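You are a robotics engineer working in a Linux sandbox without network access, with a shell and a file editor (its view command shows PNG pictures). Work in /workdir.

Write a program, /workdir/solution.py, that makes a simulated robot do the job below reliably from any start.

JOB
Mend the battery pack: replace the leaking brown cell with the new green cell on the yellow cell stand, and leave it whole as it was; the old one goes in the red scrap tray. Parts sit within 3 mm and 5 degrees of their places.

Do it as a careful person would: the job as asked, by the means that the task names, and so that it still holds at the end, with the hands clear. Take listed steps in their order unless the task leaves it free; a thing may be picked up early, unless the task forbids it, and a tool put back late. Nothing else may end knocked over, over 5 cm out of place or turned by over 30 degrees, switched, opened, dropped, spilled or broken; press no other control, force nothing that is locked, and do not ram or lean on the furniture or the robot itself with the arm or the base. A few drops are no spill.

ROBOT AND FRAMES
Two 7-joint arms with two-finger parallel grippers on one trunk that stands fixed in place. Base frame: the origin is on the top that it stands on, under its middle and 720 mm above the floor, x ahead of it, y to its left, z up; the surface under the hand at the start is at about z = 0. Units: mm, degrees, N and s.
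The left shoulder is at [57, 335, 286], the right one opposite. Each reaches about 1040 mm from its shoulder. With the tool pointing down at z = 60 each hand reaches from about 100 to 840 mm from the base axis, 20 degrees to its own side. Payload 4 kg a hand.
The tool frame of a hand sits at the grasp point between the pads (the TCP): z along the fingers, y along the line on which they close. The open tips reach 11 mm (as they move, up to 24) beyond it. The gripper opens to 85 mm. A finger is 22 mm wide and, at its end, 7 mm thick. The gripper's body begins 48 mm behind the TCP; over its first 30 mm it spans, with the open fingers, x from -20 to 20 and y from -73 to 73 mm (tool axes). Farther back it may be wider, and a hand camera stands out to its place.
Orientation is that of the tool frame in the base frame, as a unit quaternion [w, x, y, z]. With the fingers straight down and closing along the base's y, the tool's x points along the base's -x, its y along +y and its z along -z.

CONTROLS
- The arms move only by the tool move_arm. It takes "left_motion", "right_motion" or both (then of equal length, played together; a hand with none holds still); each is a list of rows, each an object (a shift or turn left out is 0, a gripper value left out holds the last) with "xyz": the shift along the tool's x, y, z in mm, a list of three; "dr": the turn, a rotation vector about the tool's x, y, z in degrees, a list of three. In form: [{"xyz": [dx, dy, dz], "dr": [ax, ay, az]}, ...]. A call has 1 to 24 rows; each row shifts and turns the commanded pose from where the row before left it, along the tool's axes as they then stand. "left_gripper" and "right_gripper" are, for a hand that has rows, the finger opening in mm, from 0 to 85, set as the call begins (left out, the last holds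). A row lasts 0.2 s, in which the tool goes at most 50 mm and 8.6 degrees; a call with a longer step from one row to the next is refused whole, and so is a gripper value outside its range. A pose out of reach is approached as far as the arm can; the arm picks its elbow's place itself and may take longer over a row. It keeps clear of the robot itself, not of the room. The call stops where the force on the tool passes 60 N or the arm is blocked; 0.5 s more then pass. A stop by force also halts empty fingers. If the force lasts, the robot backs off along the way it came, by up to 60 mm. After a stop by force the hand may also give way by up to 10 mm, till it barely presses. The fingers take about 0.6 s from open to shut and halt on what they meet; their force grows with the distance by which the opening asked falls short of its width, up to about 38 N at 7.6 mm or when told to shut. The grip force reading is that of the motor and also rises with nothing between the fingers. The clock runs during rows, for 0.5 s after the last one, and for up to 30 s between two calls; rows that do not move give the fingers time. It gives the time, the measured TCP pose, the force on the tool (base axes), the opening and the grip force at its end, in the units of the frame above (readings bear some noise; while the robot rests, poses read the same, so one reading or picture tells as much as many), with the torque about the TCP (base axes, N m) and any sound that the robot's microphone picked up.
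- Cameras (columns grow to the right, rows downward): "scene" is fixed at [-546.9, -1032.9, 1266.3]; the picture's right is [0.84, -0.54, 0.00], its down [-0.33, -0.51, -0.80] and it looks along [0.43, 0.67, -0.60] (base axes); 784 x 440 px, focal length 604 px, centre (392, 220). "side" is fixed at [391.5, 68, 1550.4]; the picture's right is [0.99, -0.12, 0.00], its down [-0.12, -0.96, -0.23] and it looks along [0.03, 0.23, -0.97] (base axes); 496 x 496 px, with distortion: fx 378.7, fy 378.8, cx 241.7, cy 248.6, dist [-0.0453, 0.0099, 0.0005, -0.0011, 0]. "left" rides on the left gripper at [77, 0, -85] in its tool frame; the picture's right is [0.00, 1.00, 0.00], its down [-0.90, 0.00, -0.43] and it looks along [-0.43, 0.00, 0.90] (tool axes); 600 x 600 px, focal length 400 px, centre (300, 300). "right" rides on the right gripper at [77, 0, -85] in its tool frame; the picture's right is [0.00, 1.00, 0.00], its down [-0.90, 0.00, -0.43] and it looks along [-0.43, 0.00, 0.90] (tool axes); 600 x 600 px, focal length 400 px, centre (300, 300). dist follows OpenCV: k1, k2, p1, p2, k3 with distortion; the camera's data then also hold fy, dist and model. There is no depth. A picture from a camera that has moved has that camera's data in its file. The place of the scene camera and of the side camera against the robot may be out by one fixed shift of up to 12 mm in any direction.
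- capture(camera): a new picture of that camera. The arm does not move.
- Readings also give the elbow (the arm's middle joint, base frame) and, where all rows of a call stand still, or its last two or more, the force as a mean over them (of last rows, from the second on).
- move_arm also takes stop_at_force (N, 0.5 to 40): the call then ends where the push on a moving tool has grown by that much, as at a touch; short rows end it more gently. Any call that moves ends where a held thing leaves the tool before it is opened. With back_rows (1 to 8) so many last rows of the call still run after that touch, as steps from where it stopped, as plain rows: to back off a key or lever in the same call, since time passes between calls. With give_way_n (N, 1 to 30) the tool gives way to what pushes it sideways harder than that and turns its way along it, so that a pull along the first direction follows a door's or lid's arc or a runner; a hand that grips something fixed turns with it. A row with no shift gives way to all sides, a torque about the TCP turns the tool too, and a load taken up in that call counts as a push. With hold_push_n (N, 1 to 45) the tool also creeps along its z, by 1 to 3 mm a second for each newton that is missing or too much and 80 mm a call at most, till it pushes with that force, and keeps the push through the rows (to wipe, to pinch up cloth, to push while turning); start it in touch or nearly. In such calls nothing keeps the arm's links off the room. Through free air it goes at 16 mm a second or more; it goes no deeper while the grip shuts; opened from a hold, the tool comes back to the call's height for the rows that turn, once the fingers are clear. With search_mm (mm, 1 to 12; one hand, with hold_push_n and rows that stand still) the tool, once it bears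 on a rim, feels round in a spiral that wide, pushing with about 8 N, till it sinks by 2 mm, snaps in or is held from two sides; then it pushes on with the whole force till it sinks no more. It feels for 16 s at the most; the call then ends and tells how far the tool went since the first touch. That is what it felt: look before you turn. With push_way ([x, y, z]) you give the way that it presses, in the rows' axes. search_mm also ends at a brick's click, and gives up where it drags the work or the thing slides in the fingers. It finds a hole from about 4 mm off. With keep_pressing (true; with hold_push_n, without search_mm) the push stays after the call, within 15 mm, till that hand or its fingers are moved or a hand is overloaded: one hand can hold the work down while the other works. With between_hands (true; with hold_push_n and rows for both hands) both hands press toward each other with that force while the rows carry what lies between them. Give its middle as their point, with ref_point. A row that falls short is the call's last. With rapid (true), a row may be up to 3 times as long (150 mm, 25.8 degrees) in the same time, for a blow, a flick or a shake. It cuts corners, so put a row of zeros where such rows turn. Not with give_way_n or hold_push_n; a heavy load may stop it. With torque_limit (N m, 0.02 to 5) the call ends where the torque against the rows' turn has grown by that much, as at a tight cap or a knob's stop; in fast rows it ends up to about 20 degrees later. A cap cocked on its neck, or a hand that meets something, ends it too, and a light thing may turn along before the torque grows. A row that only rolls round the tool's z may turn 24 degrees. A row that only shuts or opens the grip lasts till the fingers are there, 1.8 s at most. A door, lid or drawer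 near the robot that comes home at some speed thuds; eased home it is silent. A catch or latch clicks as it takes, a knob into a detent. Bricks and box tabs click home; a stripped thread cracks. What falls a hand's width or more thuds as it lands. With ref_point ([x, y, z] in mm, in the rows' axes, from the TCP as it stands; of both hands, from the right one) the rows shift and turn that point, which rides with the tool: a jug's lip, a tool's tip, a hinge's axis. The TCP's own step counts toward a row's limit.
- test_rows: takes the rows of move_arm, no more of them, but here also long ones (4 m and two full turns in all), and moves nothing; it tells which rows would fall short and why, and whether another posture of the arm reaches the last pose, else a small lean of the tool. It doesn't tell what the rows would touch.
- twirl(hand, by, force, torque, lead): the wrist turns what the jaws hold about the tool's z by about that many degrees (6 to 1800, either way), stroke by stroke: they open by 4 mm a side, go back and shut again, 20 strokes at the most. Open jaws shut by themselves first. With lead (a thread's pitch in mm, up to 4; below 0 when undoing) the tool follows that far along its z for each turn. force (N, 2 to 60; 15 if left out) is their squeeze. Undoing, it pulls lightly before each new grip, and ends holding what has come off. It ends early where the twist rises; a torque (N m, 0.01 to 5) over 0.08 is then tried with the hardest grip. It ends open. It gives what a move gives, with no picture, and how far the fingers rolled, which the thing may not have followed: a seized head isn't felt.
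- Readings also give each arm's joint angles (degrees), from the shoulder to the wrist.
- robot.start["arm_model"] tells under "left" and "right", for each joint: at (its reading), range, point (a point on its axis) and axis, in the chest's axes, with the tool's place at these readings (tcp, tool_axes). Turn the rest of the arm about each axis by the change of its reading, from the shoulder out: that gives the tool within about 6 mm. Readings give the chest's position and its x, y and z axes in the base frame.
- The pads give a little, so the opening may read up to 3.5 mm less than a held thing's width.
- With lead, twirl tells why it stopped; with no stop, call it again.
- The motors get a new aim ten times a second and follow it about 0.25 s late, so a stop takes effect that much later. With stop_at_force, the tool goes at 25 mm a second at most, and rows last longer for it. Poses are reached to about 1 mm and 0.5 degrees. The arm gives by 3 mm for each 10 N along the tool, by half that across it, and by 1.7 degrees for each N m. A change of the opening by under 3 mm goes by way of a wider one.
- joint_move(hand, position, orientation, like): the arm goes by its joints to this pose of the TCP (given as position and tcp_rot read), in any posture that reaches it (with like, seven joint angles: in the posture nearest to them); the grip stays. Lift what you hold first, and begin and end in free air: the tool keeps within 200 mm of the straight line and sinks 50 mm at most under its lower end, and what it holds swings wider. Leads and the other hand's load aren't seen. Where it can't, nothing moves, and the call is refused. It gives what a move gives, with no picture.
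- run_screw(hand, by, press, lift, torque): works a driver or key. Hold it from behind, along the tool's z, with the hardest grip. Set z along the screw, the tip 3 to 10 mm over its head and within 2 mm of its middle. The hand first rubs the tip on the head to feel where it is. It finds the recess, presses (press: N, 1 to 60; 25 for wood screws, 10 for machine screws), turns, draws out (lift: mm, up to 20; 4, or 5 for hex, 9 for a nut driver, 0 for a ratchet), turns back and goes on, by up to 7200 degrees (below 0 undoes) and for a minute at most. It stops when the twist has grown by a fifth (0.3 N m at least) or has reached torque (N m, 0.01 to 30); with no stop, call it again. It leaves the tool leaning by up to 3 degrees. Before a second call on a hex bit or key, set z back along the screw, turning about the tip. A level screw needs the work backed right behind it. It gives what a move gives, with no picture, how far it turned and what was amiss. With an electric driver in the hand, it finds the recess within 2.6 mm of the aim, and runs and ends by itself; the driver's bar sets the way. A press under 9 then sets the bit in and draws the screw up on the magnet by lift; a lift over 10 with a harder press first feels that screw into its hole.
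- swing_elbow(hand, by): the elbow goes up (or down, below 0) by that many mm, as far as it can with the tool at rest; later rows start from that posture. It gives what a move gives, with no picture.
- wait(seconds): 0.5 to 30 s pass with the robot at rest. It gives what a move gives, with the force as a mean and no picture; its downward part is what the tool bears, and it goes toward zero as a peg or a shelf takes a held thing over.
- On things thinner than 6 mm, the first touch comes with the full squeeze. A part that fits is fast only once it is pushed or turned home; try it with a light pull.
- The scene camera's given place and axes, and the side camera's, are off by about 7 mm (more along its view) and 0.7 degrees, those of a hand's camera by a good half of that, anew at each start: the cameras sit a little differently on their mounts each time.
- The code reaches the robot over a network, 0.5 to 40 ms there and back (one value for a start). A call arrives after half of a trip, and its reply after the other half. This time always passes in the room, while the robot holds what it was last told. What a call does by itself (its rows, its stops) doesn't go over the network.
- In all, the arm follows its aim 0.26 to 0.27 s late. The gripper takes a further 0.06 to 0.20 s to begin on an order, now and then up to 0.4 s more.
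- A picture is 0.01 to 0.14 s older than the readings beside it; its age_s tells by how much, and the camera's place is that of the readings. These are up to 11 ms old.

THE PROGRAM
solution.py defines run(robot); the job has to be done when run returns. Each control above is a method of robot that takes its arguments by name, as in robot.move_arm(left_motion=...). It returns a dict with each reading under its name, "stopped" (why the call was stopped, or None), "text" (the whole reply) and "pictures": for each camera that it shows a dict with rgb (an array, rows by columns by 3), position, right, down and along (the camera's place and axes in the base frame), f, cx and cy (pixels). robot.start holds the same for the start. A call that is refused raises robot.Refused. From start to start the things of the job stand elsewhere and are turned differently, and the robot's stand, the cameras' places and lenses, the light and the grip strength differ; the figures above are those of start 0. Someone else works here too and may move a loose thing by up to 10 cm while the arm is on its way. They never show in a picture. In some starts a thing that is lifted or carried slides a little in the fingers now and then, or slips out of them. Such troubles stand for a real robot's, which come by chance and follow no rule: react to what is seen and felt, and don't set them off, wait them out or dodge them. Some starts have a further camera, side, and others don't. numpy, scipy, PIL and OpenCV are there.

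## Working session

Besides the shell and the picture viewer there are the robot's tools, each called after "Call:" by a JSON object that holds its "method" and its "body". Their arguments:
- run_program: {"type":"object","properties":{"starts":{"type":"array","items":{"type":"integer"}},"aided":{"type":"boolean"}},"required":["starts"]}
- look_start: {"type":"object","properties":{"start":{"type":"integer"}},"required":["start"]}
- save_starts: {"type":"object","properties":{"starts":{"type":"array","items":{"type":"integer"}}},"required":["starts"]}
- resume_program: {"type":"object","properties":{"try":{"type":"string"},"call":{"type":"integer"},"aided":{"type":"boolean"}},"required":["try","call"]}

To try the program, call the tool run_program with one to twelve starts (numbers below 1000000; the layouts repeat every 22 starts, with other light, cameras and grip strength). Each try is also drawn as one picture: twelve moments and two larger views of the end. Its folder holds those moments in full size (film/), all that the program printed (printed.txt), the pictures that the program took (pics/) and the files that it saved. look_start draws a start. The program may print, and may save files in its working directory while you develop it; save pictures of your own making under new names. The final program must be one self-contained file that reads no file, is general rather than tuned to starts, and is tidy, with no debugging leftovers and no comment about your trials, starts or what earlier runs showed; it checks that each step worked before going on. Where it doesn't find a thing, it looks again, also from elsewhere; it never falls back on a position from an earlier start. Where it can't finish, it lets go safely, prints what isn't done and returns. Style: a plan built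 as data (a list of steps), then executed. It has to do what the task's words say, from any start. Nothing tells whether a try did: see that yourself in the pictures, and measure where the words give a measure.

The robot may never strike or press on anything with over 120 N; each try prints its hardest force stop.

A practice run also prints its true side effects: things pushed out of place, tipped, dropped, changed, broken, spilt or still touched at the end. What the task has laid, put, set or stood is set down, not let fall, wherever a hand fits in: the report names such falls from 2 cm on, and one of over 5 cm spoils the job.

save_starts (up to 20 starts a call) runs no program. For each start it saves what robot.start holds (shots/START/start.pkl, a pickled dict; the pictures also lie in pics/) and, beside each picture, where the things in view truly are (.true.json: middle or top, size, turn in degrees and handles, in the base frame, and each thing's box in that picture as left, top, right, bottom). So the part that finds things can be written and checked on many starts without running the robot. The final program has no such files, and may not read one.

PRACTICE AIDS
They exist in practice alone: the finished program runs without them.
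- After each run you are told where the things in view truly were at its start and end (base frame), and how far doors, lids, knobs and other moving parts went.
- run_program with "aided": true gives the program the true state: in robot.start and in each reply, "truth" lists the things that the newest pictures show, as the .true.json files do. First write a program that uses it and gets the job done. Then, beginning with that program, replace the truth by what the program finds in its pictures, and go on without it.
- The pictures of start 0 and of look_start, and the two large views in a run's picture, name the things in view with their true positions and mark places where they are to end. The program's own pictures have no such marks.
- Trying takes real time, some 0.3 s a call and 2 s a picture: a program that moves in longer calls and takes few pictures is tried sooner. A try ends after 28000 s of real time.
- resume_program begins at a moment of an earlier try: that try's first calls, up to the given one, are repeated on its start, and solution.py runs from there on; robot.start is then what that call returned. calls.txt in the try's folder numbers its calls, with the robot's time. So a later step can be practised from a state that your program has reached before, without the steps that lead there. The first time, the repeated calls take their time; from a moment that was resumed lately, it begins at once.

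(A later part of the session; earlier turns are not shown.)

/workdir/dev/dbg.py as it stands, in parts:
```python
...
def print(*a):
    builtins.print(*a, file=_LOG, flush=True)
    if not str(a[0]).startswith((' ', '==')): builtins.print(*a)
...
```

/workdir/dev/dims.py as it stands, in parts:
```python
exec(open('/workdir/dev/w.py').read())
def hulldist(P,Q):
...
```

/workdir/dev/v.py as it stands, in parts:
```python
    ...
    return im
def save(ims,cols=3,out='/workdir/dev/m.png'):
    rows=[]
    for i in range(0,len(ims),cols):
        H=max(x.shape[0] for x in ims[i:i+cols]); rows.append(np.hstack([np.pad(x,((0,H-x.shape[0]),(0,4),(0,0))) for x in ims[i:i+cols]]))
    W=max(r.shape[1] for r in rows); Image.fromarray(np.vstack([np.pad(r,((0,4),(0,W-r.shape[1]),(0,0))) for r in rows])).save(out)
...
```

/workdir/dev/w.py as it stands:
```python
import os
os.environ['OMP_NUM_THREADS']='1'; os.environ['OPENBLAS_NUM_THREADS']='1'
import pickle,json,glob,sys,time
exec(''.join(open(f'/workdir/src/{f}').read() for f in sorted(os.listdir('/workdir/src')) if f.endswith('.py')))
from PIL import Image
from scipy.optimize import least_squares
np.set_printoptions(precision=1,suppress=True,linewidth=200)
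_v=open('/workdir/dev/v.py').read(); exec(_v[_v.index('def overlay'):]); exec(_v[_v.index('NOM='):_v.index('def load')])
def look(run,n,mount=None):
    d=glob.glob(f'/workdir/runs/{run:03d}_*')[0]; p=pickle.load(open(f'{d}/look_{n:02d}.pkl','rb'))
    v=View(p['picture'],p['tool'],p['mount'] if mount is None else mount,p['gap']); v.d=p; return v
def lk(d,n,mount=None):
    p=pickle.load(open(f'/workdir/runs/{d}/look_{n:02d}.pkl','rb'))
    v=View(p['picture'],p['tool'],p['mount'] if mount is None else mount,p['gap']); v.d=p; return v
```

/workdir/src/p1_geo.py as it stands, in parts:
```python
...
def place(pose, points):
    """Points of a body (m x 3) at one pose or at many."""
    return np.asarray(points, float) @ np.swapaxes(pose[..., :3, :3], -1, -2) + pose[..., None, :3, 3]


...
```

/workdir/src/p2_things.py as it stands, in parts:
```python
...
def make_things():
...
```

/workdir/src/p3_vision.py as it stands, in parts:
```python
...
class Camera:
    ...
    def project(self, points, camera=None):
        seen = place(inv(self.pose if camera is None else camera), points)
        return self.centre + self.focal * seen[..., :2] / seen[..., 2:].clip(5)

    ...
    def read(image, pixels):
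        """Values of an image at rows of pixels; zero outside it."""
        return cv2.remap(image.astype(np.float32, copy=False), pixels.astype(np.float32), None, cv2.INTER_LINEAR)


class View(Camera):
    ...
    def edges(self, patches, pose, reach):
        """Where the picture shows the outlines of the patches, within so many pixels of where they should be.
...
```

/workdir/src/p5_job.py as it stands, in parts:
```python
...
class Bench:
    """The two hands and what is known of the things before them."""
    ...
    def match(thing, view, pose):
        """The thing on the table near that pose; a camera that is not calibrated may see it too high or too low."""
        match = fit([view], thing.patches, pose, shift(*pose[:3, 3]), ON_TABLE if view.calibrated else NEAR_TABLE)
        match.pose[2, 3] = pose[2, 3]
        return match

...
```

Call:
{"method": "run_program", "body": {"starts": [4,7,8,1], "aided": true}}

```text
start 4: the program ran to its end; ended at 378 s after 184 calls; force stops 0; side effects: none; picture: runs/022_start4/film.png
truly, at the start (base frame, mm): battery pack case middle [116.0, 212.0, 39.0], turned -15.0 degrees; green cell middle [124.0, -107.0, 33.0], turned -178.0 degrees; pack cover middle [99.0, 217.0, 61.0], turned -15.0 degrees; red scrap tray top [129.0, 7.0, 3.0], turned 95.0 degrees; leaflet middle [383.0, 181.0, 133.0], turned -84.0 degrees; soldering station switch middle [764.0, 669.0, 47.0], slid to 0.0 (shut 0.0, open 8.0); soldering station plug middle [774.0, 500.0, 20.0], turned 90.0 degrees; soldering station middle [788.0, 635.0, 12.0], turned 180.0 degrees; soldering heat dial middle [808.0, 667.0, 48.0], turned to 0.0 degrees (shut 0.0, open 120.0); soldering station cord middle [818.0,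 515.0, 38.0]; red scrap tray middle [129.0, 7.0, 12.0], turned 95.0 degrees; yellow cell stand middle [180.0, -125.0, 10.0], turned -90.0 degrees
truly, at the end (base frame, mm): battery pack case middle [116.0, 213.0, 39.0], turned -15.0 degrees; green cell middle [121.0, 212.0, 37.0], turned 72.0 degrees; pack cover middle [99.0, 218.0, 61.0], turned -15.0 degrees; leaking brown cell middle [128.0, -10.0, 12.0], turned -15.0 degrees; red scrap tray top [129.0, 7.0, 3.0], turned 95.0 degrees; parts washing cup middle [320.0, -560.0, 25.0], turned 90.0 degrees; cleaning alcohol bottle middle [280.0, -660.0, 58.0], turned 90.0 degrees; dusting brush middle [148.0, -515.0, 4.0], turned 10.0 degrees; blackened fuse middle [150.0, -400.0, 3.0], turned 100.0 degrees
truly, parts that move: soldering station switch slides from 0 (shut) to 8 (open) mm: 0 at the start, 0 to 0 on the way, 0 at the end; soldering heat dial turns from 0 (shut) to 120 (open) degrees: 0 at the start, 0 to 0 on the way, 0 at the end; spares drawer slides from 0 (shut) to 280 (open) mm: 0 at the start, 0 to 0 on the way, 0 at the end; tool drawer slides from 0 (shut) to 280 (open) mm: 0 at the start, 0 to 0 on the way, 0 at the end
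The pack is mended.

start 7: the program ran to its end; ended at 332 s after 183 calls; force stops 0; side effects: none; picture: runs/022_start7/film.png
truly, at the start (base frame, mm): battery pack case middle [188.0, 126.0, 39.0], turned -97.0 degrees; green cell middle [202.0, -196.0, 33.0], turned -131.0 degrees; pack cover middle [190.0, 143.0, 61.0], turned -97.0 degrees; red scrap tray top [60.0, -170.0, 3.0], turned -90.0 degrees; soldering station plug middle [774.0, 500.0, 20.0], turned 90.0 degrees; leaflet middle [363.0, 210.0, 133.0], turned -86.0 degrees; soldering station cord middle [818.0, 515.0, 38.0]; soldering station middle [788.0, 635.0, 12.0], turned 180.0 degrees; yellow cell stand middle [180.0, -125.0, 10.0], turned -90.0 degrees; film-wrapped thermostat middle [904.0, 619.0, 76.0], turned 94.0 degrees
truly, at the end (base frame, mm): battery pack case middle [185.0, 125.0, 39.0], turned -97.0 degrees; pack cover middle [187.0, 143.0, 61.0], turned -97.0 degrees; leaking brown cell middle [54.0, -187.0, 12.0], turned -41.0 degrees; red scrap tray top [60.0, -170.0, 3.0], turned -90.0 degrees; alcohol bottle cap middle [280.0, -660.0, 117.0], turned 90.0 degrees; parts washing cup middle [320.0, -560.0, 25.0], turned 90.0 degrees; cleaning alcohol bottle middle [280.0, -660.0, 58.0], turned 90.0 degrees; dusting brush middle [148.0, -515.0, 4.0], turned 10.0 degrees; blackened fuse middle [150.0, -400.0, 3.0], turned 100.0 degrees
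truly, parts that move: spares drawer slides from 0 (shut) to 280 (open) mm: 0 at the start, 0 to 0 on the way, 0 at the end; tool drawer slides from 0 (shut) to 280 (open) mm: 0 at the start, 0 to 0 on the way, 0 at the end
The pack is mended.

start 8: the program ran to its end; ended at 360 s after 184 calls; force stops 0; side effects: none; picture: runs/022_start8/film.png
truly, at the start (base frame, mm): battery pack case middle [144.0, 59.0, 39.0], turned -45.0 degrees; green cell middle [101.0, 212.0, 33.0], turned -91.0 degrees; pack cover middle [132.0, 72.0, 61.0], turned -45.0 degrees; red scrap tray top [60.0, -170.0, 3.0], turned -90.0 degrees; leaflet middle [406.0, 78.0, 133.0], turned -108.0 degrees; yellow cell stand middle [180.0, -125.0, 10.0], turned -90.0 degrees; soldering station plug middle [774.0, 500.0, 20.0], turned 90.0 degrees
truly, at the end (base frame, mm): battery pack case middle [144.0, 60.0, 39.0], turned -45.0 degrees; green cell middle [147.0, 56.0, 37.0], turned -72.0 degrees; pack cover middle [131.0, 72.0, 61.0], turned -45.0 degrees; leaking brown cell middle [50.0, -179.0, 12.0], turned 141.0 degrees; red scrap tray top [60.0, -170.0, 3.0], turned -90.0 degrees; parts washing cup middle [320.0, -560.0, 25.0], turned 90.0 degrees; cleaning alcohol bottle middle [280.0, -660.0, 58.0], turned 90.0 degrees; dusting brush middle [148.0, -515.0, 4.0], turned 10.0 degrees
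truly, parts that move: spares drawer slides from 0 (shut) to 280 (open) mm: 0 at the start, 0 to 0 on the way, 0 at the end; tool drawer slides from 0 (shut) to 280 (open) mm: 0 at the start, 0 to 0 on the way, 0 at the end
The pack is mended.

start 1: the program ran to its end; ended at 340 s after 182 calls; force stops 0; side effects: none; picture: runs/022_start1/film.png
truly, at the start (base frame, mm): battery pack case middle [126.0, 15.0, 39.0], turned -111.0 degrees; green cell middle [242.0, -5.0, 33.0], turned 158.0 degrees; pack cover middle [132.0, 31.0, 61.0], turned -111.0 degrees; red scrap tray top [60.0, -170.0, 3.0], turned -90.0 degrees; leaflet middle [396.0, 69.0, 133.0], turned -88.0 degrees; yellow cell stand middle [180.0, -125.0, 10.0], turned -90.0 degrees
truly, at the end (base frame, mm): battery pack case middle [125.0, 14.0, 39.0], turned -112.0 degrees; pack cover middle [131.0, 30.0, 61.0], turned -112.0 degrees; leaking brown cell middle [52.0, -186.0, 12.0], turned 141.0 degrees; red scrap tray top [60.0, -171.0, 3.0], turned -90.0 degrees; alcohol bottle cap middle [280.0, -660.0, 117.0], turned 90.0 degrees; parts washing cup middle [320.0, -560.0, 25.0], turned 90.0 degrees; cleaning alcohol bottle middle [280.0, -660.0, 58.0], turned 90.0 degrees; dusting brush middle [148.0, -515.0, 4.0], turned 10.0 degrees; blackened fuse middle [150.0, -400.0, 3.0], turned 100.0 degrees
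truly, parts that move: spares drawer slides from 0 (shut) to 280 (open) mm: 0 at the start, 0 to 0 on the way, 0 at the end; tool drawer slides from 0 (shut) to 280 (open) mm: 0 at the start, 0 to 0 on the way, 0 at the end
The pack is mended.
```

```bash
cd /workdir && cat runs/022_start4/log.txt
```

```text
== raise the hands t0 c0
== find the things on the bench t4 c4
  #1 leaflet 0.99 n222 [390.7 182.5 130.8] err [ 7.7  1.5 -2.2] yaw 5.9/-84.0 tilt 28.8/0
  #1 pack 0.81 n317 [117.8 213.1  39. ] err [ 1.8  1.1 -0. ] yaw -15.4/-15.0 tilt 0.0/0
  #1 tray 0.99 n111 [130.9   7.6   3. ] err [1.9 0.6 0. ] yaw 95.2/95.0 tilt 0.0/None
  #1 stand 1.00 n59 [ 182.9 -126.7   10. ] err [ 2.9 -1.7  0. ] yaw -0.1/-90.0 tilt 0.0/0
  #1 new cell 0.67 n32 [ 126.3 -107.7   32.5] err [ 2.3 -0.7 -0.5] yaw 14.6/-178.0 tilt 0.0/0
== calibrate the hand camera t12 c9
  #3 pack 0.92 n642 [119.2 211.7  39. ] err [ 3.2 -0.3 -0. ] yaw -15.5/-15.0 tilt 0.0/0
  #4 pack 0.81 n519 [119.  212.4  39. ] err [ 3.   0.4 -0. ] yaw -15.5/-15.0 tilt 0.0/0
  #5 pack 0.97 n728 [117.3 209.5  39. ] err [ 1.3 -2.5 -0. ] yaw -15.5/-15.0 tilt 0.0/0
  #6 pack 0.99 n647 [116.3 209.5  39. ] err [ 0.3 -2.5 -0. ] yaw -15.5/-15.0 tilt 0.0/0
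  #7 pack 0.87 n655 [114.9 211.1  39. ] err [-1.1 -0.9 -0. ] yaw -15.7/-15.0 tilt 0.0/0
  #7 leaflet 0.97 n221 [389.9 182.4 130.8] err [ 6.9  1.4 -2.2] yaw 6.1/-84.0 tilt 28.8/0
  #7 tray 1.00 n112 [128.9   7.1   3. ] err [-0.1  0.1  0. ] yaw 95.5/95.0 tilt 0.0/None
  #7 stand 0.97 n58 [ 180.8 -126.    10. ] err [ 0.8 -1.   0. ] yaw 0.2/-90.0 tilt 0.0/0
  #7 new cell 0.67 n33 [ 124.5 -107.1   32.5] err [ 0.5 -0.1 -0.5] yaw 13.6/-178.0 tilt 0.0/0
  mount right [-0.06, -2.77, 3.68, 0.09, -0.06, -0.21] [116.5 212.3  39. ] err [ 0.5  0.3 -0. ] yaw -15.4/-15.0 tilt 0.0/0
== look at the new cell t32 c22
  #8 new cell 0.96 n86 [ 124.4 -106.9   32.5] err [ 0.4  0.1 -0.5] yaw 15.2/-178.0 tilt 0.0/0
== take the cover off t38 c24
  #9 pack 0.85 n633 [116.7 212.1  39. ] err [ 0.7  0.1 -0. ] yaw -15.5/-15.0 tilt 0.0/0
  #10 pack 0.80 n490 [111.5 211.1  39. ] err [-4.5 -0.9 -0. ] yaw -14.8/-15.0 tilt 0.0/0
   grasp left cover gap 42.0 tcp [107.5 214.3  88.7] lean 36 F[0.1 0.  0.2]
   t98 c43 right [194.  179.3  46.5] F[0.4 0.2 1.2] gap 0.1 touch
   t102 c45 left [108.4 214.6  99.2] F[ 0.4  0.1 -1. ] gap 42.0  heard: pop
  #11 held cover 0.87 n455 d [-0.3 -0.5 -0.2  0.4  0.6 -0.3] [ 355.2 -175.3   75.4] err [ 0.2  0.7 -0.6] yaw 30.7/30.0 tilt 0.6/0
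   t140 c61 left [ 361.9 -171.1   59.1] F[-1.1  0.7  0.1] gap 42.0 touch
  mount left [2.86, 3.09, -9.4, -0.0, -0.03, 0.33] [116.7 212.1  39. ] err [ 0.7  0.1 -0. ] yaw -15.5/-15.0 tilt 0.0/0
== take the contact board off t150 c66
  #12 pack 0.97 n573 [116.4 212.3  39. ] err [ 0.4  0.3 -0. ] yaw -15.1/-15.0 tilt 0.0/0
   grasp right board gap 15.8 tcp [103.9 215.7  98.5] lean 12 F[-0.3  0.2  0. ]
  #13 held board 1.00 n163 d [ 0.2  0.1 -0.6 -0.1 -0.2 -0.1] [ 55.1 125.1  52.1] err [0.1 0.1 0.1] yaw 0.2/0.0 tilt 0.1/0
   t184 c82 right [ 59.2 124.8  29.1] F[-0.4  0.3  0.1] gap 15.8 touch
== find the leaking cell t186 c84
  #14 pack 0.96 n326 [116.3 212.1  39. ] err [ 0.3  0.1 -0. ] yaw -15.1/-15.0 tilt 0.0/0
== put the leaking cell in the scrap tray t198 c88
  #15 pack 0.98 n324 [116. 212.  39.] err [ 0.  0. -0.] yaw -15.2/-15.0 tilt 0.0/0
   grasp right old cell gap 17.7 tcp [124.2 210.3  65.4] lean 25 F[0.5 0.4 0.1]
  #16 held old cell 0.73 n67 d [-5.6  0.5 11.1  0.1  1.9  0.1] [124.5 -11.3  64.8] err [-0.5 -0.3 -0.2] yaw -104.6/-104.0 tilt 60.3/60
  #16 tray 0.54 n129 [129.2   7.8   3. ] err [0.2 0.8 0. ] yaw 95.1/95.0 tilt 0.0/None
   t226 c101 right [135.9  33.8  47.4] F[ 0.7 -0.6  0.3] gap 17.7 touch
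  #17 tray 0.53 n128 [129.3   7.4   3. ] err [0.3 0.4 0. ] yaw 95.4/95.0 tilt 0.0/None
  #17 old cell 0.71 n76 [127.3 -13.5   9. ] err [-0.7 -3.5 -3. ] yaw 74.9/-15.0 tilt 90.0/90
== fit the new cell t233 c106
  #18 new cell 0.95 n110 [ 124.1 -106.7   32.5] err [ 0.1  0.3 -0.5] yaw 13.6/-178.0 tilt 0.0/0
  #19 new cell 0.85 n121 [ 124.3 -106.6   32.5] err [ 0.3  0.4 -0.5] yaw 15.5/-178.0 tilt 0.0/0
   grasp right new cell gap 18.3 tcp [ 122.9 -104.9   62.8] lean 13 F[ 0.2 -0.2  0.2]
  #20 held new cell 0.72 n90 d [ 0.3 -1.1 -0.9 -0.3 -0.2  0.1] [108.7 163.2 135.1] err [0.7 0.2 0.1] yaw 165.1/73.0 tilt 0.4/1
  #20 pack 0.92 n301 [116.8 211.8  39. ] err [ 0.8 -0.2 -0. ] yaw -15.4/-15.0 tilt 0.0/0
   seat [123.4 210.1  66. ]
   t264 c121 right [121.5 210.6  66.4] F[0.4 0.2 1. ] gap 18.3 touch
  #21 new cell 1.00 n29 [120.1 210.9  36.7] err [ 0.1 -0.1 -0.3] yaw -15.4/73.0 tilt 0.0/0
== fit the contact board t270 c125
  #22 board 1.00 n226 [ 54.7 124.7   7. ] err [ 0.7 -0.3  0. ] yaw 0.3/0.0 tilt 0.0/0
   grasp right board gap 16.1 tcp [ 58.4 125.1  30.1] lean 12 F[-0.   0.  -0.1]
  #23 held board 1.00 n166 d [ 0.2 -0.2 -0.6  0.1 -0.4  0. ] [111.  141.3 109.5] err [0.  0.3 0.5] yaw -15.3/-15.0 tilt 0.6/0
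  #23 pack 0.87 n310 [115.5 212.9  39. ] err [ 0.5 -0.1 -0. ] yaw -15.2/-15.0 tilt 0.0/0
   seat [101.9 216.7  98.6]
   t292 c138 right [102.3 217.3  99.5] F[0.6 0.7 1. ] gap 16.1 touch
  #24 board 0.85 n150 [ 98.7 218.7  76.9] err [0.7 0.7 0.9] yaw -14.7/-15.0 tilt 3.6/0
== fit the cover t297 c142
  #25 cover 0.93 n464 [ 355.8 -174.5   31. ] err [1.8 0.5 0. ] yaw 29.3/29.0 tilt 0.0/0
   grasp right cover gap 42.0 tcp [ 388.1 -157.5   57. ] lean 0 F[ 0.1 -0.2  1.6]
  #26 held cover 0.85 n324 d [-0.3  1.   0.2 -0.   2.4 -0.1] [ 46.8 137.3 131.4] err [ 1.8 -0.7  0.4] yaw -14.8/-15.0 tilt 2.4/2
  #26 pack 0.78 n370 [115.7 214.2  39. ] err [ 0.7  1.2 -0. ] yaw -15.3/-15.0 tilt 0.0/0
   seat [134.4 209.1  87.2]
   t333 c159 right [134.7 209.  128.2] F[-0.2  1.   0.9] gap 42.0 touch
   t336 c161 right [134.2 209.4 128.4] F[-0.6  0.4  1.1] gap 42.0 touch
   t342 c163 right [136.1 207.6  87.9] F[-0.1  0.2 -0.7] gap 42.0 touch heard: snap
  #27 cover 0.82 n437 [ 98.9 217.7  60.7] err [ 0.9 -0.3 -0.3] yaw -15.6/-16.0 tilt 0.2/0
== press the cover home and try it t348 c168
  #28 pack 0.95 n661 [115.6 213.5  39. ] err [ 0.6  0.5 -0. ] yaw -15.4/-15.0 tilt 0.0/0
   grasp right cover gap 42.1 tcp [133.  208.9  85.2] lean 0 F[-0.1 -0.1  0.3]
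   t362 c176 right [133.1 208.9  85.2] F[0.6 0.2 0.6] gap 42.1 touch
   t368 c179 right [133.2 208.   85.1] F[-0.5 -0.9 -0.1] gap 42.1 touch
   pull test -0.22 3.79
== take the hands away t370 c181
The pack is mended.
```

View /workdir/runs/022_start4/film.png

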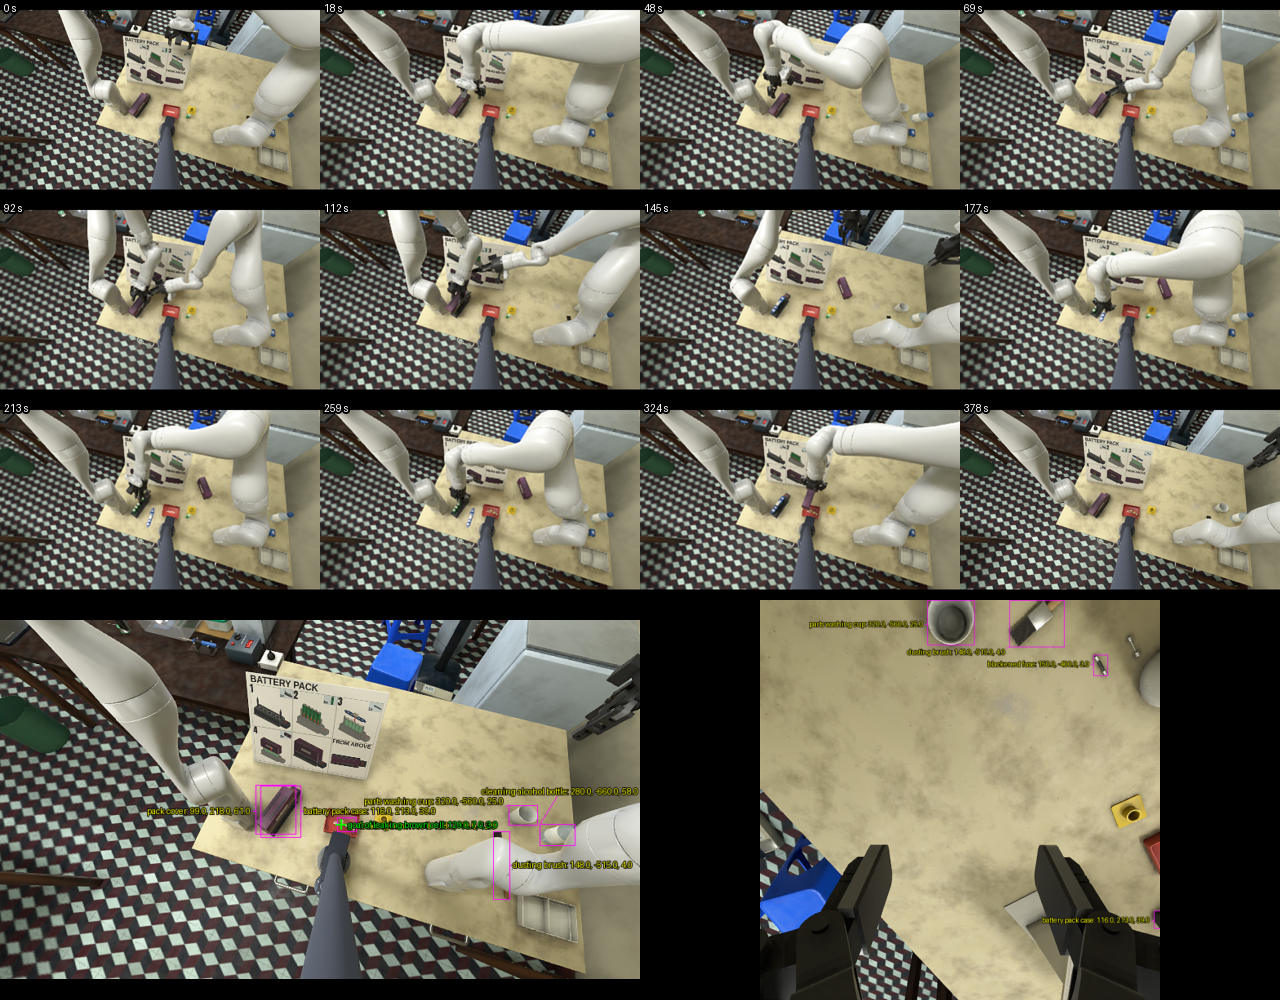

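```bash
cd /workdir && for s in 7 8 1; do echo "--- $s"; sed -n '/mount right/,$p' runs/022_start$s/log.txt | grep -v '^==' | cut -c1-150; done
```

```text
--- 7
  mount right [-1.49, -3.18, -6.18, 0.35, -0.41, -0.12] [187.6 125.6  39. ] err [-0.4 -0.4 -0. ] yaw -96.7/-97.0 tilt 0.0/0
  #8 new cell 0.93 n84 [ 201.6 -195.7   32.5] err [-0.4  0.3 -0.5] yaw -5.5/-131.0 tilt 0.0/0
  #9 pack 0.98 n735 [187.3 125.4  39. ] err [-0.7 -0.6 -0. ] yaw -96.6/-97.0 tilt 0.0/0
  #10 pack 1.00 n534 [184.3 124.   39. ] err [-3.7 -2.  -0. ] yaw -97.0/-97.0 tilt 0.0/0
   grasp left cover gap 42.3 tcp [188.7 140.5  88.4] lean 12 F[-0.5  0.3  0.8]
   t76 c41 right [183.3  43.9  48.6] F[ 0.  -0.2  1. ] gap 0.0 touch
   t80 c43 left [188.7 140.3 100.3] F[ 1.7  0.2 -1.3] gap 42.3  heard: pop
  #11 held cover 0.99 n588 d [-0.3 -0.5 -0.4  0.2  0.8  0.3] [ 355.  -149.9   76.3] err [-0.   0.1  0.3] yaw -120.1/-120.0 tilt 0.7/0
   t107 c55 left [ 354.1 -152.9   58.4] F[-0.1 -0.2  0.1] gap 42.3 touch
  mount left [2.45, -2.85, 3.93, -0.03, 0.05, -0.2] [187.3 125.4  39. ] err [ 0.3 -0.6 -0. ] yaw -96.6/-97.0 tilt 0.0/0
  #12 pack 0.96 n484 [187.5 126.   39. ] err [ 0.5  0.  -0. ] yaw -96.8/-97.0 tilt 0.0/0
   grasp right board gap 16.0 tcp [189.8 142.9  97.1] lean 0 F[-0.1  0.2 -0.1]
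  #13 held board 0.99 n159 d [-0.3  0.4 -0.4 -0.1 -0.5 -0.1] [ 55.7 149.2  52.4] err [-0.3  0.2  0.4] yaw -59.8/-60.0 tilt 0.5/0
   t151 c78 right [ 54.9 150.2  28.3] F[-0.2 -0.3  1. ] gap 16.0 touch
  #14 pack 0.96 n285 [187.4 125.8  39. ] err [ 0.4 -0.2 -0. ] yaw -96.8/-97.0 tilt 0.0/0
  #15 pack 0.98 n294 [187.5 125.8  39. ] err [ 0.5 -0.2 -0. ] yaw -96.9/-97.0 tilt 0.0/0
   grasp right old cell gap 17.7 tcp [186.9 117.8  67.2] lean 13 F[ 0.2 -0.1 -0.1]
  #16 held old cell 0.72 n62 d [-0.3  0.4  1.4 -0.1  0.5 -0. ] [  54.4 -178.4   70.9] err [ 0.4 -0.4  0.9] yaw -130.4/-130.0 tilt 61.5/62
  #16 tray 0.49 n118 [  60.8 -169.6    3. ] err [0.8 0.4 0. ] yaw 90.0/-90.0 tilt 0.0/None
   t182 c96 right [  73.  -154.9   44.9] F[ 0.3 -0.6  0.5] gap 17.7 touch
  #17 tray 0.51 n123 [  60.6 -169.7    3. ] err [0.6 0.3 0. ] yaw 90.2/-90.0 tilt 0.0/None
  #17 old cell 0.70 n73 [  51.2 -191.8    9. ] err [-2.8 -4.8 -3. ] yaw 48.5/-41.0 tilt 90.0/90
  #18 new cell 0.94 n84 [ 201.6 -195.9   32.5] err [-0.4  0.1 -0.5] yaw -3.2/-131.0 tilt 0.0/0
  #19 new cell 0.82 n110 [ 201.7 -195.9   32.5] err [-0.3  0.1 -0.5] yaw -0.8/-131.0 tilt 0.0/0
   grasp right new cell gap 18.7 tcp [ 202.3 -195.8   62.9] lean 13 F[-0.  -0.1  0.2]
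  #20 held new cell 0.55 n67 d [ 0.2  0.3 -0.9 -0.1 -0.3  0. ] [240.  144.1 135.1] err [-0.   0.1  1.1] yaw -97.0/-85.0 tilt 0.5/0
  #20 pack 0.90 n173 [187.4 126.3  39. ] err [ 0.4  0.3 -0. ] yaw -96.8/-97.0 tilt 0.0/0
   seat [186.7 120.9  66. ]
   t230 c117 right [185.7 120.2  66.7] F[-0.4  0.2  0.7] gap 18.7 touch
  #21 new cell 1.00 n29 [185.  119.8  36.8] err [ 0.  -0.2 -0.2] yaw -96.8/-85.0 tilt 0.0/0
  #22 board 0.98 n215 [ 55.3 150.1   7. ] err [ 0.3  0.1 -0. ] yaw -59.8/-60.0 tilt 0.0/0
   grasp right board gap 15.7 tcp [ 55.3 150.4  28.3] lean 1 F[-0.1 -0.1  0.1]
  #23 held board 0.99 n159 d [ 0.3  0.3 -0.4 -0.1 -0.3  0.3] [255.9 105.4 109.4] err [-0.1  0.4  0.4] yaw -96.8/-97.0 tilt 0.4/0
  #23 pack 0.98 n230 [186.4 125.3  39. ] err [ 0.4  0.3 -0. ] yaw -97.2/-97.0 tilt 0.0/0
   seat [188.4 142.6  96.9]
   t255 c135 right [188.3 142.5  97.8] F[-0.8 -0.4  1. ] gap 15.7 touch
  #24 board 1.00 n203 [188.4 143.   77.3] err [0.4 0.  1.3] yaw -96.9/-97.0 tilt 1.5/0
  #25 cover 0.96 n512 [ 356.  -150.1   31. ] err [ 1.   0.9 -0. ] yaw -119.8/-120.0 tilt 0.0/0
   grasp right cover gap 41.7 tcp [ 355.2 -149.6   57.1] lean 0 F[ 0.  -0.2  0.4]
  #26 held cover 0.93 n499 d [ 0.1 -0.7 12.7  0.1  0.5  0.2] [273.2 101.8 120.1] err [0.2 0.8 0.1] yaw -97.5/-97.0 tilt 0.7/0
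  #26 pack 0.91 n408 [186.  125.6  39. ] err [-0.   0.6 -0. ] yaw -96.8/-97.0 tilt 0.0/0
   seat [187.8 143.   99.8]
   t286 c155 right [187.5 143.2 141.5] F[-0.3 -0.5  0.3] gap 41.7 touch
   t289 c157 right [188.3 142.9 141.7] F[ 0.5 -0.1  0.4] gap 41.7 touch
   t291 c159 right [187.7 141.6 141.4] F[-0.3 -1.   0.3] gap 41.7 touch
   t298 c161 right [187.7 144.  100.5] F[ 1.4  0.2 -2.2] gap 41.7 touch heard: snap
  #27 cover 1.00 n559 [187.5 142.9  61.5] err [ 0.5 -0.1  0.5] yaw -97.1/-97.0 tilt 0.7/0
  #28 pack 0.88 n512 [185.4 125.8  39. ] err [ 0.4  0.8 -0. ] yaw -97.0/-97.0 tilt 0.0/0
   grasp right cover gap 42.3 tcp [187.4 143.3  86.5] lean 0 F[0.1 0.4 0.5]
   t315 c173 right [187.5 143.3  86.5] F[-1.2  1.2  1.1] gap 42.3 touch
   t320 c176 right [187.4 143.6  86.6] F[ 0.2 -1.1 -0.1] gap 42.3 touch
   pull test -0.14 4.02
The pack is mended.
--- 8
  mount right [-0.52, -2.02, -4.42, 0.14, 0.38, 0.0] [144.5  59.5  39. ] err [ 0.5  0.5 -0. ] yaw -45.1/-45.0 tilt 0.0/0
  #9 new cell 1.00 n90 [100.8 211.3  32.5] err [-0.2 -0.7 -0.5] yaw -0.0/-91.0 tilt 0.0/0
  #10 pack 0.91 n652 [144.3  59.4  39. ] err [ 0.3  0.4 -0. ] yaw -45.1/-45.0 tilt 0.0/0
  #11 pack 0.99 n529 [152.6  55.9  39. ] err [ 8.6 -3.1 -0. ] yaw -44.8/-45.0 tilt 0.0/0
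   grasp left cover gap 41.8 tcp [146.1  57.7  87.3] lean 0 F[ 0.  0. -0.]
   t93 c42 right [201.9   1.2  46.5] F[ 1.1 -1.7 -0.3] gap 0.0 touch
   t97 c44 left [145.9  57.1  99.6] F[ 0.4 -0.4 -1. ] gap 41.8  heard: pop
  #12 held cover 0.98 n577 d [-0.3 -0.1  0.1  0.2  1.  -0.3] [ 329.5 -250.    75.3] err [-0.5  0.   0.3] yaw -29.8/-30.0 tilt 0.9/0
   t124 c57 left [ 346.7 -259.3   57.6] F[-0.4  1.1  0.3] gap 41.8 touch
  mount left [-3.24, -2.49, -14.6, -0.06, -0.05, 0.11] [144.3  59.4  39. ] err [ 0.3  0.4 -0. ] yaw -45.1/-45.0 tilt 0.0/0
  #13 pack 0.98 n618 [144.8  58.8  39. ] err [ 0.8 -0.2 -0. ] yaw -44.9/-45.0 tilt 0.0/0
   grasp right board gap 16.2 tcp [132.1  70.8  97.9] lean 0 F[ 0.  -0.   0.4]
  #14 held board 0.98 n159 d [-0.6  0.3  0.2 -0.1 -0.5 -0. ] [229.6 201.4  51.4] err [-0.4  0.4 -0.6] yaw -90.0/-90.0 tilt 0.7/1
   t164 c78 right [230.  199.4  29.3] F[-0.2 -0.2  0.8] gap 16.2 touch
  #15 pack 0.96 n286 [144.3  59.4  39. ] err [ 0.3  0.4 -0. ] yaw -44.9/-45.0 tilt 0.0/0
  #16 pack 0.97 n299 [144.2  59.1  39. ] err [ 0.2  0.1 -0. ] yaw -44.9/-45.0 tilt 0.0/0
   grasp right old cell gap 17.4 tcp [149.3  53.9  66.5] lean 13 F[-0.5 -0.1  0.3]
  #17 held old cell 0.68 n57 d [-0.8 -0.   1.1 -0.  -0.  -0. ] [  53.9 -178.8   71.1] err [-1.1 -0.8  0.1] yaw -129.4/-130.0 tilt 62.0/62
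  #17 tray 0.52 n125 [  60.4 -169.1    3. ] err [ 0.4  0.9 -0. ] yaw 90.3/-90.0 tilt 0.0/None
   t208 c98 right [  72.1 -155.6   41.7] F[-0.1 -0.4  0.1] gap 17.4 touch
  #18 tray 0.55 n133 [  59.5 -170.     3. ] err [-0.5  0.  -0. ] yaw 89.9/-90.0 tilt 0.0/None
  #18 old cell 0.58 n76 [  49.  -180.2    9. ] err [-1.  -1.2 -3. ] yaw 51.2/141.0 tilt 90.0/90
  #19 new cell 0.79 n81 [100.4 211.1  32.5] err [-0.6 -0.9 -0.5] yaw 15.9/-91.0 tilt 0.0/0
  #20 new cell 0.89 n119 [100.6 211.3  32.5] err [-0.4 -0.7 -0.5] yaw 14.1/-91.0 tilt 0.0/0
   grasp right new cell gap 18.3 tcp [101.  208.9  62. ] lean 13 F[-0.1  0.  -0.1]
  #21 held new cell 0.70 n80 d [-0.8  0.7  0.6  0.4  0.2 -0.1] [182.2  90.4 133.5] err [-0.8  0.4 -0.5] yaw 134.8/-73.0 tilt 0.3/1
  #21 pack 0.98 n305 [144.   59.1  39. ] err [-0.   0.1 -0. ] yaw -44.9/-45.0 tilt 0.0/0
   seat [150.2  53.   66.4]
   t247 c120 right [151.3  51.4  91.8] F[ 0.3 -0.6  0.3] gap 18.3 touch
   t252 c122 right [149.1  53.1  65.9] F[-0.1 -0.3  0.5] gap 18.3 touch
  #22 new cell 1.00 n30 [147.3  55.7  36.4] err [ 0.3  0.7 -0.6] yaw -44.9/-72.0 tilt 0.0/0
  #23 board 0.94 n207 [229.4 200.5   7. ] err [-0.6  0.5  0. ] yaw -89.5/-90.0 tilt 0.0/0
   grasp right board gap 15.8 tcp [229.2 200.1  27.7] lean 0 F[ 0.2 -0.   0.1]
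  #24 held board 1.00 n162 d [ 0.5  0.2  0.1 -0.1 -0.5  0. ] [180.6 121.1 109.1] err [-0.4  0.1  0.1] yaw -45.1/-45.0 tilt 0.4/0
  #24 pack 0.99 n343 [144.1  59.7  39. ] err [ 0.1  0.7 -0. ] yaw -45.0/-45.0 tilt 0.0/0
   seat [131.6  72.2  96.8]
   t277 c138 right [131.6  72.4  97.4] F[-0.7  0.3  2.1] gap 15.8 touch
  #25 board 0.89 n174 [131.9  72.   77.2] err [-0.1 -0.   1.2] yaw -44.9/-45.0 tilt 0.6/0
  #26 cover 0.86 n433 [ 330.8 -249.9   31. ] err [ 0.8 -0.9  0. ] yaw -30.1/-30.0 tilt 0.0/0
   grasp right cover gap 42.1 tcp [ 347.8 -260.1   56.5] lean 0 F[-0.1  0.1  0.1]
  #27 held cover 0.80 n359 d [ 0.3  0.4 -0.1 -0.1  0.2  0. ] [174.7 156.1 133.9] err [ 0.7 -0.9 -0.1] yaw -44.9/-45.0 tilt 0.0/0
  #27 pack 0.94 n443 [144.1  59.6  39. ] err [ 0.1  0.6 -0. ] yaw -45.0/-45.0 tilt 0.0/0
   seat [145.5  58.2  86.4]
   t318 c160 right [145.1  58.3 127.4] F[-0.3 -0.7  1.6] gap 42.1 touch
   t321 c162 right [145.8  58.7 127.2] F[0.3 0.1 0.3] gap 42.1 touch
   t328 c164 right [146.3  57.4  86.9] F[ 0.1 -0.7 -0.5] gap 42.1 touch heard: snap
  #28 cover 0.97 n524 [132.2  71.9  60.4] err [ 0.2 -0.1 -0.6] yaw -44.8/-45.0 tilt 0.3/0
  #29 pack 0.94 n660 [144.3  59.7  39. ] err [ 0.3 -0.3 -0. ] yaw -44.9/-45.0 tilt 0.0/0
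   grasp right cover gap 41.9 tcp [146.2  57.6  86.9] lean 0 F[-0.1  0.4  0.1]
   t343 c176 right [146.2  57.6  86.9] F[0.3 0.2 1.1] gap 41.9 touch
   t349 c179 right [145.8  57.8  86.8] F[-0.4  0.2  0.7] gap 41.9 touch
   pull test -0.23 4.0
The pack is mended.
--- 1
  mount right [-3.6, 2.77, 2.04, -0.13, 0.04, 0.08] [125.7  15.   39. ] err [-0.3  0.  -0. ] yaw -111.4/-111.0 tilt 0.0/0
  #8 new cell 0.95 n86 [241.6  -5.3  32.5] err [-0.4 -0.3 -0.5] yaw 8.1/158.0 tilt 0.0/0
  #9 pack 0.82 n614 [126.  15.  39.] err [-0. -0. -0.] yaw -111.5/-111.0 tilt 0.0/0
  #10 pack 0.94 n534 [125.9  16.7  39. ] err [-0.1  1.7 -0. ] yaw -111.6/-111.0 tilt 0.0/0
   grasp left cover gap 41.9 tcp [139.1  49.5  86.6] lean 0 F[-0.1 -0.   0. ]
   t81 c42 right [114.6 -60.7  42.7] F[1.4 0.7 0.4] gap 0.1 touch
   t85 c44 left [138.4  48.9  97.8] F[ 0.3 -0.2 -0.4] gap 41.9  heard: pop
  #11 held cover 0.92 n432 d [ 0.6 -0.2 -0.7 -0.3  0.6  0.1] [ 330.7 -249.8   76.7] err [ 0.7 -0.8  0.7] yaw 180.0/-180.0 tilt 0.6/0
   t109 c56 left [ 348.3 -251.3   56.9] F[-0.7  0.1  0.4] gap 41.9 touch
  mount left [0.61, 0.59, 2.2, -0.03, 0.01, -0.05] [126.  15.  39.] err [ 1. -0. -0.] yaw -111.5/-112.0 tilt 0.0/0
  #12 pack 0.92 n487 [125.6  15.1  39. ] err [ 0.6  0.1 -0. ] yaw -111.6/-112.0 tilt 0.0/0
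   grasp right board gap 15.8 tcp [131.5  33.1  97.4] lean 0 F[ 0.1 -0.1  0.1]
  #13 held board 1.00 n175 d [ 0.6 -1.1 -0.2  0.5 -0.5  0.2] [129.5 201.2  52. ] err [ 0.5  0.2 -0. ] yaw 179.9/180.0 tilt 0.7/0
   t152 c78 right [130.5 199.3  28.6] F[-0.2  0.6  1.4] gap 15.8 touch
  #14 pack 0.96 n274 [124.6  15.6  39. ] err [-0.4 -0.4 -0. ] yaw -111.7/-112.0 tilt 0.0/0
  #15 pack 0.96 n189 [124.8  16.4  39. ] err [-0.2  0.4 -0. ] yaw -111.6/-112.0 tilt 0.0/0
   grasp right old cell gap 17.5 tcp [124.1  13.2  65.9] lean 25 F[ 0.1 -0.2  0. ]
  #16 held old cell 0.62 n81 d [-1.4  0.4  0.9  0.1 -0.7 -0.1] [  54.5 -175.4   69.2] err [ 0.5 -0.4 -0.8] yaw 49.4/49.0 tilt 61.1/62
  #16 tray 0.63 n100 [  60.3 -170.7    3. ] err [ 0.3 -0.7  0. ] yaw 90.8/-90.0 tilt 0.0/None
   t193 c96 right [  69.7 -158.5   41.4] F[0.2 0.1 0.7] gap 17.5 touch
  #17 tray 0.52 n124 [  59.4 -171.1    3. ] err [-0.6 -0.1  0. ] yaw 89.6/-90.0 tilt 0.0/None
  #17 old cell 0.51 n62 [  51.2 -185.7    9. ] err [-0.8  0.3 -3. ] yaw 52.0/141.0 tilt 90.0/90
  #18 new cell 1.00 n90 [241.8  -5.3  32.5] err [-0.2 -0.3 -0.5] yaw 4.4/158.0 tilt 0.0/0
  #19 new cell 0.76 n94 [241.8  -5.3  32.5] err [-0.2 -0.3 -0.5] yaw 2.0/158.0 tilt 0.0/0
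   grasp right new cell gap 17.8 tcp [242.1  -5.3  60.8] lean 0 F[0.2 0.  0.2]
  #20 held new cell 0.66 n70 d [-0.3 -0.1  0.2 -0.1 -0.  -0. ] [ 87.6  57.5 134. ] err [-0.4  0.5 -0. ] yaw 68.2/-138.0 tilt 0.2/0
  #20 pack 0.87 n400 [124.6  15.6  39. ] err [-0.4 -0.4 -0. ] yaw -111.7/-112.0 tilt 0.0/0
   seat [122.6  10.6  65. ]
   t228 c117 right [121.2   9.   65. ] F[ 0.3 -0.4  0.9] gap 17.8 touch
  #21 new cell 1.00 n29 [120.8   9.2  36.4] err [-0.2  0.2 -0.6] yaw -111.7/-138.0 tilt 0.0/0
  #22 board 0.99 n228 [129.4 199.6   7. ] err [0.4 0.6 0. ] yaw 180.0/180.0 tilt 0.0/0
   grasp right board gap 15.8 tcp [129.7 200.8  27.4] lean 0 F[0.2 0.1 0.1]
  #23 held board 0.99 n174 d [ 0.2 -1.1 -0.3  0.6 -0.5 -0. ] [165.6 -13.5 109.3] err [-0.4  0.5  0.3] yaw -111.6/-111.0 tilt 0.6/0
  #23 pack 0.85 n106 [123.7  14.2  39. ] err [ 0.7  0.2 -0. ] yaw -111.9/-112.0 tilt 0.0/0
   seat [130.2  30.5  96.1]
   t265 c135 right [129.9  30.   97.2] F[0.5 0.3 0.8] gap 15.8 touch
  #24 board 0.98 n201 [130.3  30.1  77.3] err [0.3 0.1 1.3] yaw -112.0/-112.0 tilt 1.4/0
  #25 cover 0.93 n480 [ 330.1 -250.9   31. ] err [1.1 0.1 0. ] yaw -179.8/-180.0 tilt 0.0/0
   grasp right cover gap 41.9 tcp [ 350.4 -250.4   56.8] lean 0 F[0.  0.  0.1]
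  #26 held cover 0.90 n407 d [-0.1 -0.6 -0.3  0.2  0.6 -0.3] [202.1 -30.6 132.9] err [ 0.1  1.4 -0.1] yaw -111.6/-112.0 tilt 0.5/0
  #26 pack 0.86 n367 [123.3  14.3  39. ] err [-0.7  0.3 -0. ] yaw -112.2/-112.0 tilt 0.0/0
   seat [137.8  49.3  86.5]
   t298 c156 right [138.7  48.6 128. ] F[ 0.  -0.2 -0.3] gap 41.9 touch
   t300 c158 right [136.7  49.4 128. ] F[0.  0.  0.2] gap 41.9 touch
   t302 c160 right [136.7  48.8 128.1] F[-0.9 -0.8  0.6] gap 41.9 touch
   t309 c162 right [138.8  50.2  87.1] F[ 0.  -1.1 -1.3] gap 41.9 touch heard: snap
  #27 cover 0.99 n555 [130.3  30.7  61.5] err [0.3 0.7 0.5] yaw -112.1/-112.0 tilt 0.7/0
  #28 pack 0.88 n562 [124.1  14.3  39. ] err [ 0.1  0.3 -0. ] yaw -112.1/-112.0 tilt 0.0/0
   grasp right cover gap 42.0 tcp [138.5  49.2  87.5] lean 0 F[-0.1  0.2  0.1]
   t325 c174 right [138.4  49.2  87.5] F[ 0.2 -0.3  0. ] gap 42.0 touch
   t331 c177 right [138.9  48.8  87.6] F[ 0.  -0.3 -0.5] gap 42.0 touch
   pull test -0.06 3.95
The pack is mended.
```

```bash
cd /workdir && sed -n '/def overlay/,$p' dev/v.py; cat > dev/t.py <<'E'
exec(open('/workdir/dev/w.py').read())
T=make_things(); ims=[]
for d,n in (('022_start4',17),('022_start7',16),('022_start8',18),('022_start1',17)):
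    v=lk(d,n); tr=T['tray']; m=Bench.match(tr,v,v.d['poses']['tray'])
    e=v.edges(tr.patches,m.pose,4); im=cv2.resize(v.rgb.astype(np.uint8),None,fx=2,fy=2,interpolation=cv2.INTER_CUBIC)
    px=v.project(place(m.pose,e[:,:3]))
    for p,r in zip(px,e):
        cv2.circle(im,tuple(((p+.5)*2).astype(int).tolist()),1,(0,255,255),-1)
        if r[7]>0: cv2.circle(im,tuple(((r[5:7]+.5)*2).astype(int).tolist()),1,(0,0,255),-1)
    c=(px.mean(0)*2).astype(int).clip(330,870); ims.append(im[c[1]-330:c[1]+330,c[0]-330:c[0]+330]); print(m.share)
Image.fromarray(np.vstack([np.hstack(ims[:2]),np.hstack(ims[2:])])).save('dev/m.png')
E
python dev/t.py
```

```text
def overlay(v,patches=None,pose=None,sc=2,reach=3,crop=True,gain=1.3):
    im=cv2.resize((v.rgb*gain).clip(0,255).astype(np.uint8),None,fx=sc,fy=sc,interpolation=cv2.INTER_CUBIC)
    cs=cv2.findContours(cv2.resize(v.free.astype(np.uint8),None,fx=sc,fy=sc),cv2.RETR_LIST,cv2.CHAIN_APPROX_NONE)[0]; cv2.drawContours(im,cs,-1,(0,255,255),1)
    if patches is None: return im
    E=v.edges(patches,pose,reach); P=v.project(place(pose,E[:,:3]))
    for p,e in zip(P,E):
        m=((p-e[5:7])*e[3:5]).sum()
        c=(255,0,0) if e[7]==0 else (0,255,0) if abs(m)<1 else (255,255,0)
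        cv2.circle(im,tuple((((p+.5)*sc-.5)*16).astype(int)),12,c,-1,cv2.LINE_AA,4)
    if crop and len(P):
        lo=((P.min(0)-15)*sc).clip(0).astype(int);hi=((P.max(0)+15)*sc).astype(int); im=im[lo[1]:hi[1],lo[0]:hi[0]]
    return im
def save(ims,cols=3,out='/workdir/dev/m.png'):
    rows=[]
    for i in range(0,len(ims),cols):
        H=max(x.shape[0] for x in ims[i:i+cols]); rows.append(np.hstack([np.pad(x,((0,H-x.shape[0]),(0,4),(0,0))) for x in ims[i:i+cols]]))
    W=max(r.shape[1] for r in rows); Image.fromarray(np.vstack([np.pad(r,((0,4),(0,W-r.shape[1]),(0,0))) for r in rows])).save(out)
PAL=dict(purple=(200,0,200),red=(255,0,0),brown=(150,80,0),yellow=(255,255,0),green=(0,255,0),blue=(0,0,255),table=(120,110,80),paper=(220,220,220),dark=(50,50,70))
def classes(v):
    im=np.zeros(v.rgb.shape,np.uint8)
    for k in ['dark','table','paper','purple','red','brown','yellow','green','blue']: im[v.maps[k]>.5]=PAL[k]
    im[~v.free]//=2; im[~v.free]+=np.array([0,40,40],np.uint8); return im
def ps(T): return np.r_[T[:3,3],turn_of(T)]
ON=np.array([20,20,0,0,0,20.])
0.5333333333333333
0.49166666666666664
0.5541666666666667
0.5188284518828452
```

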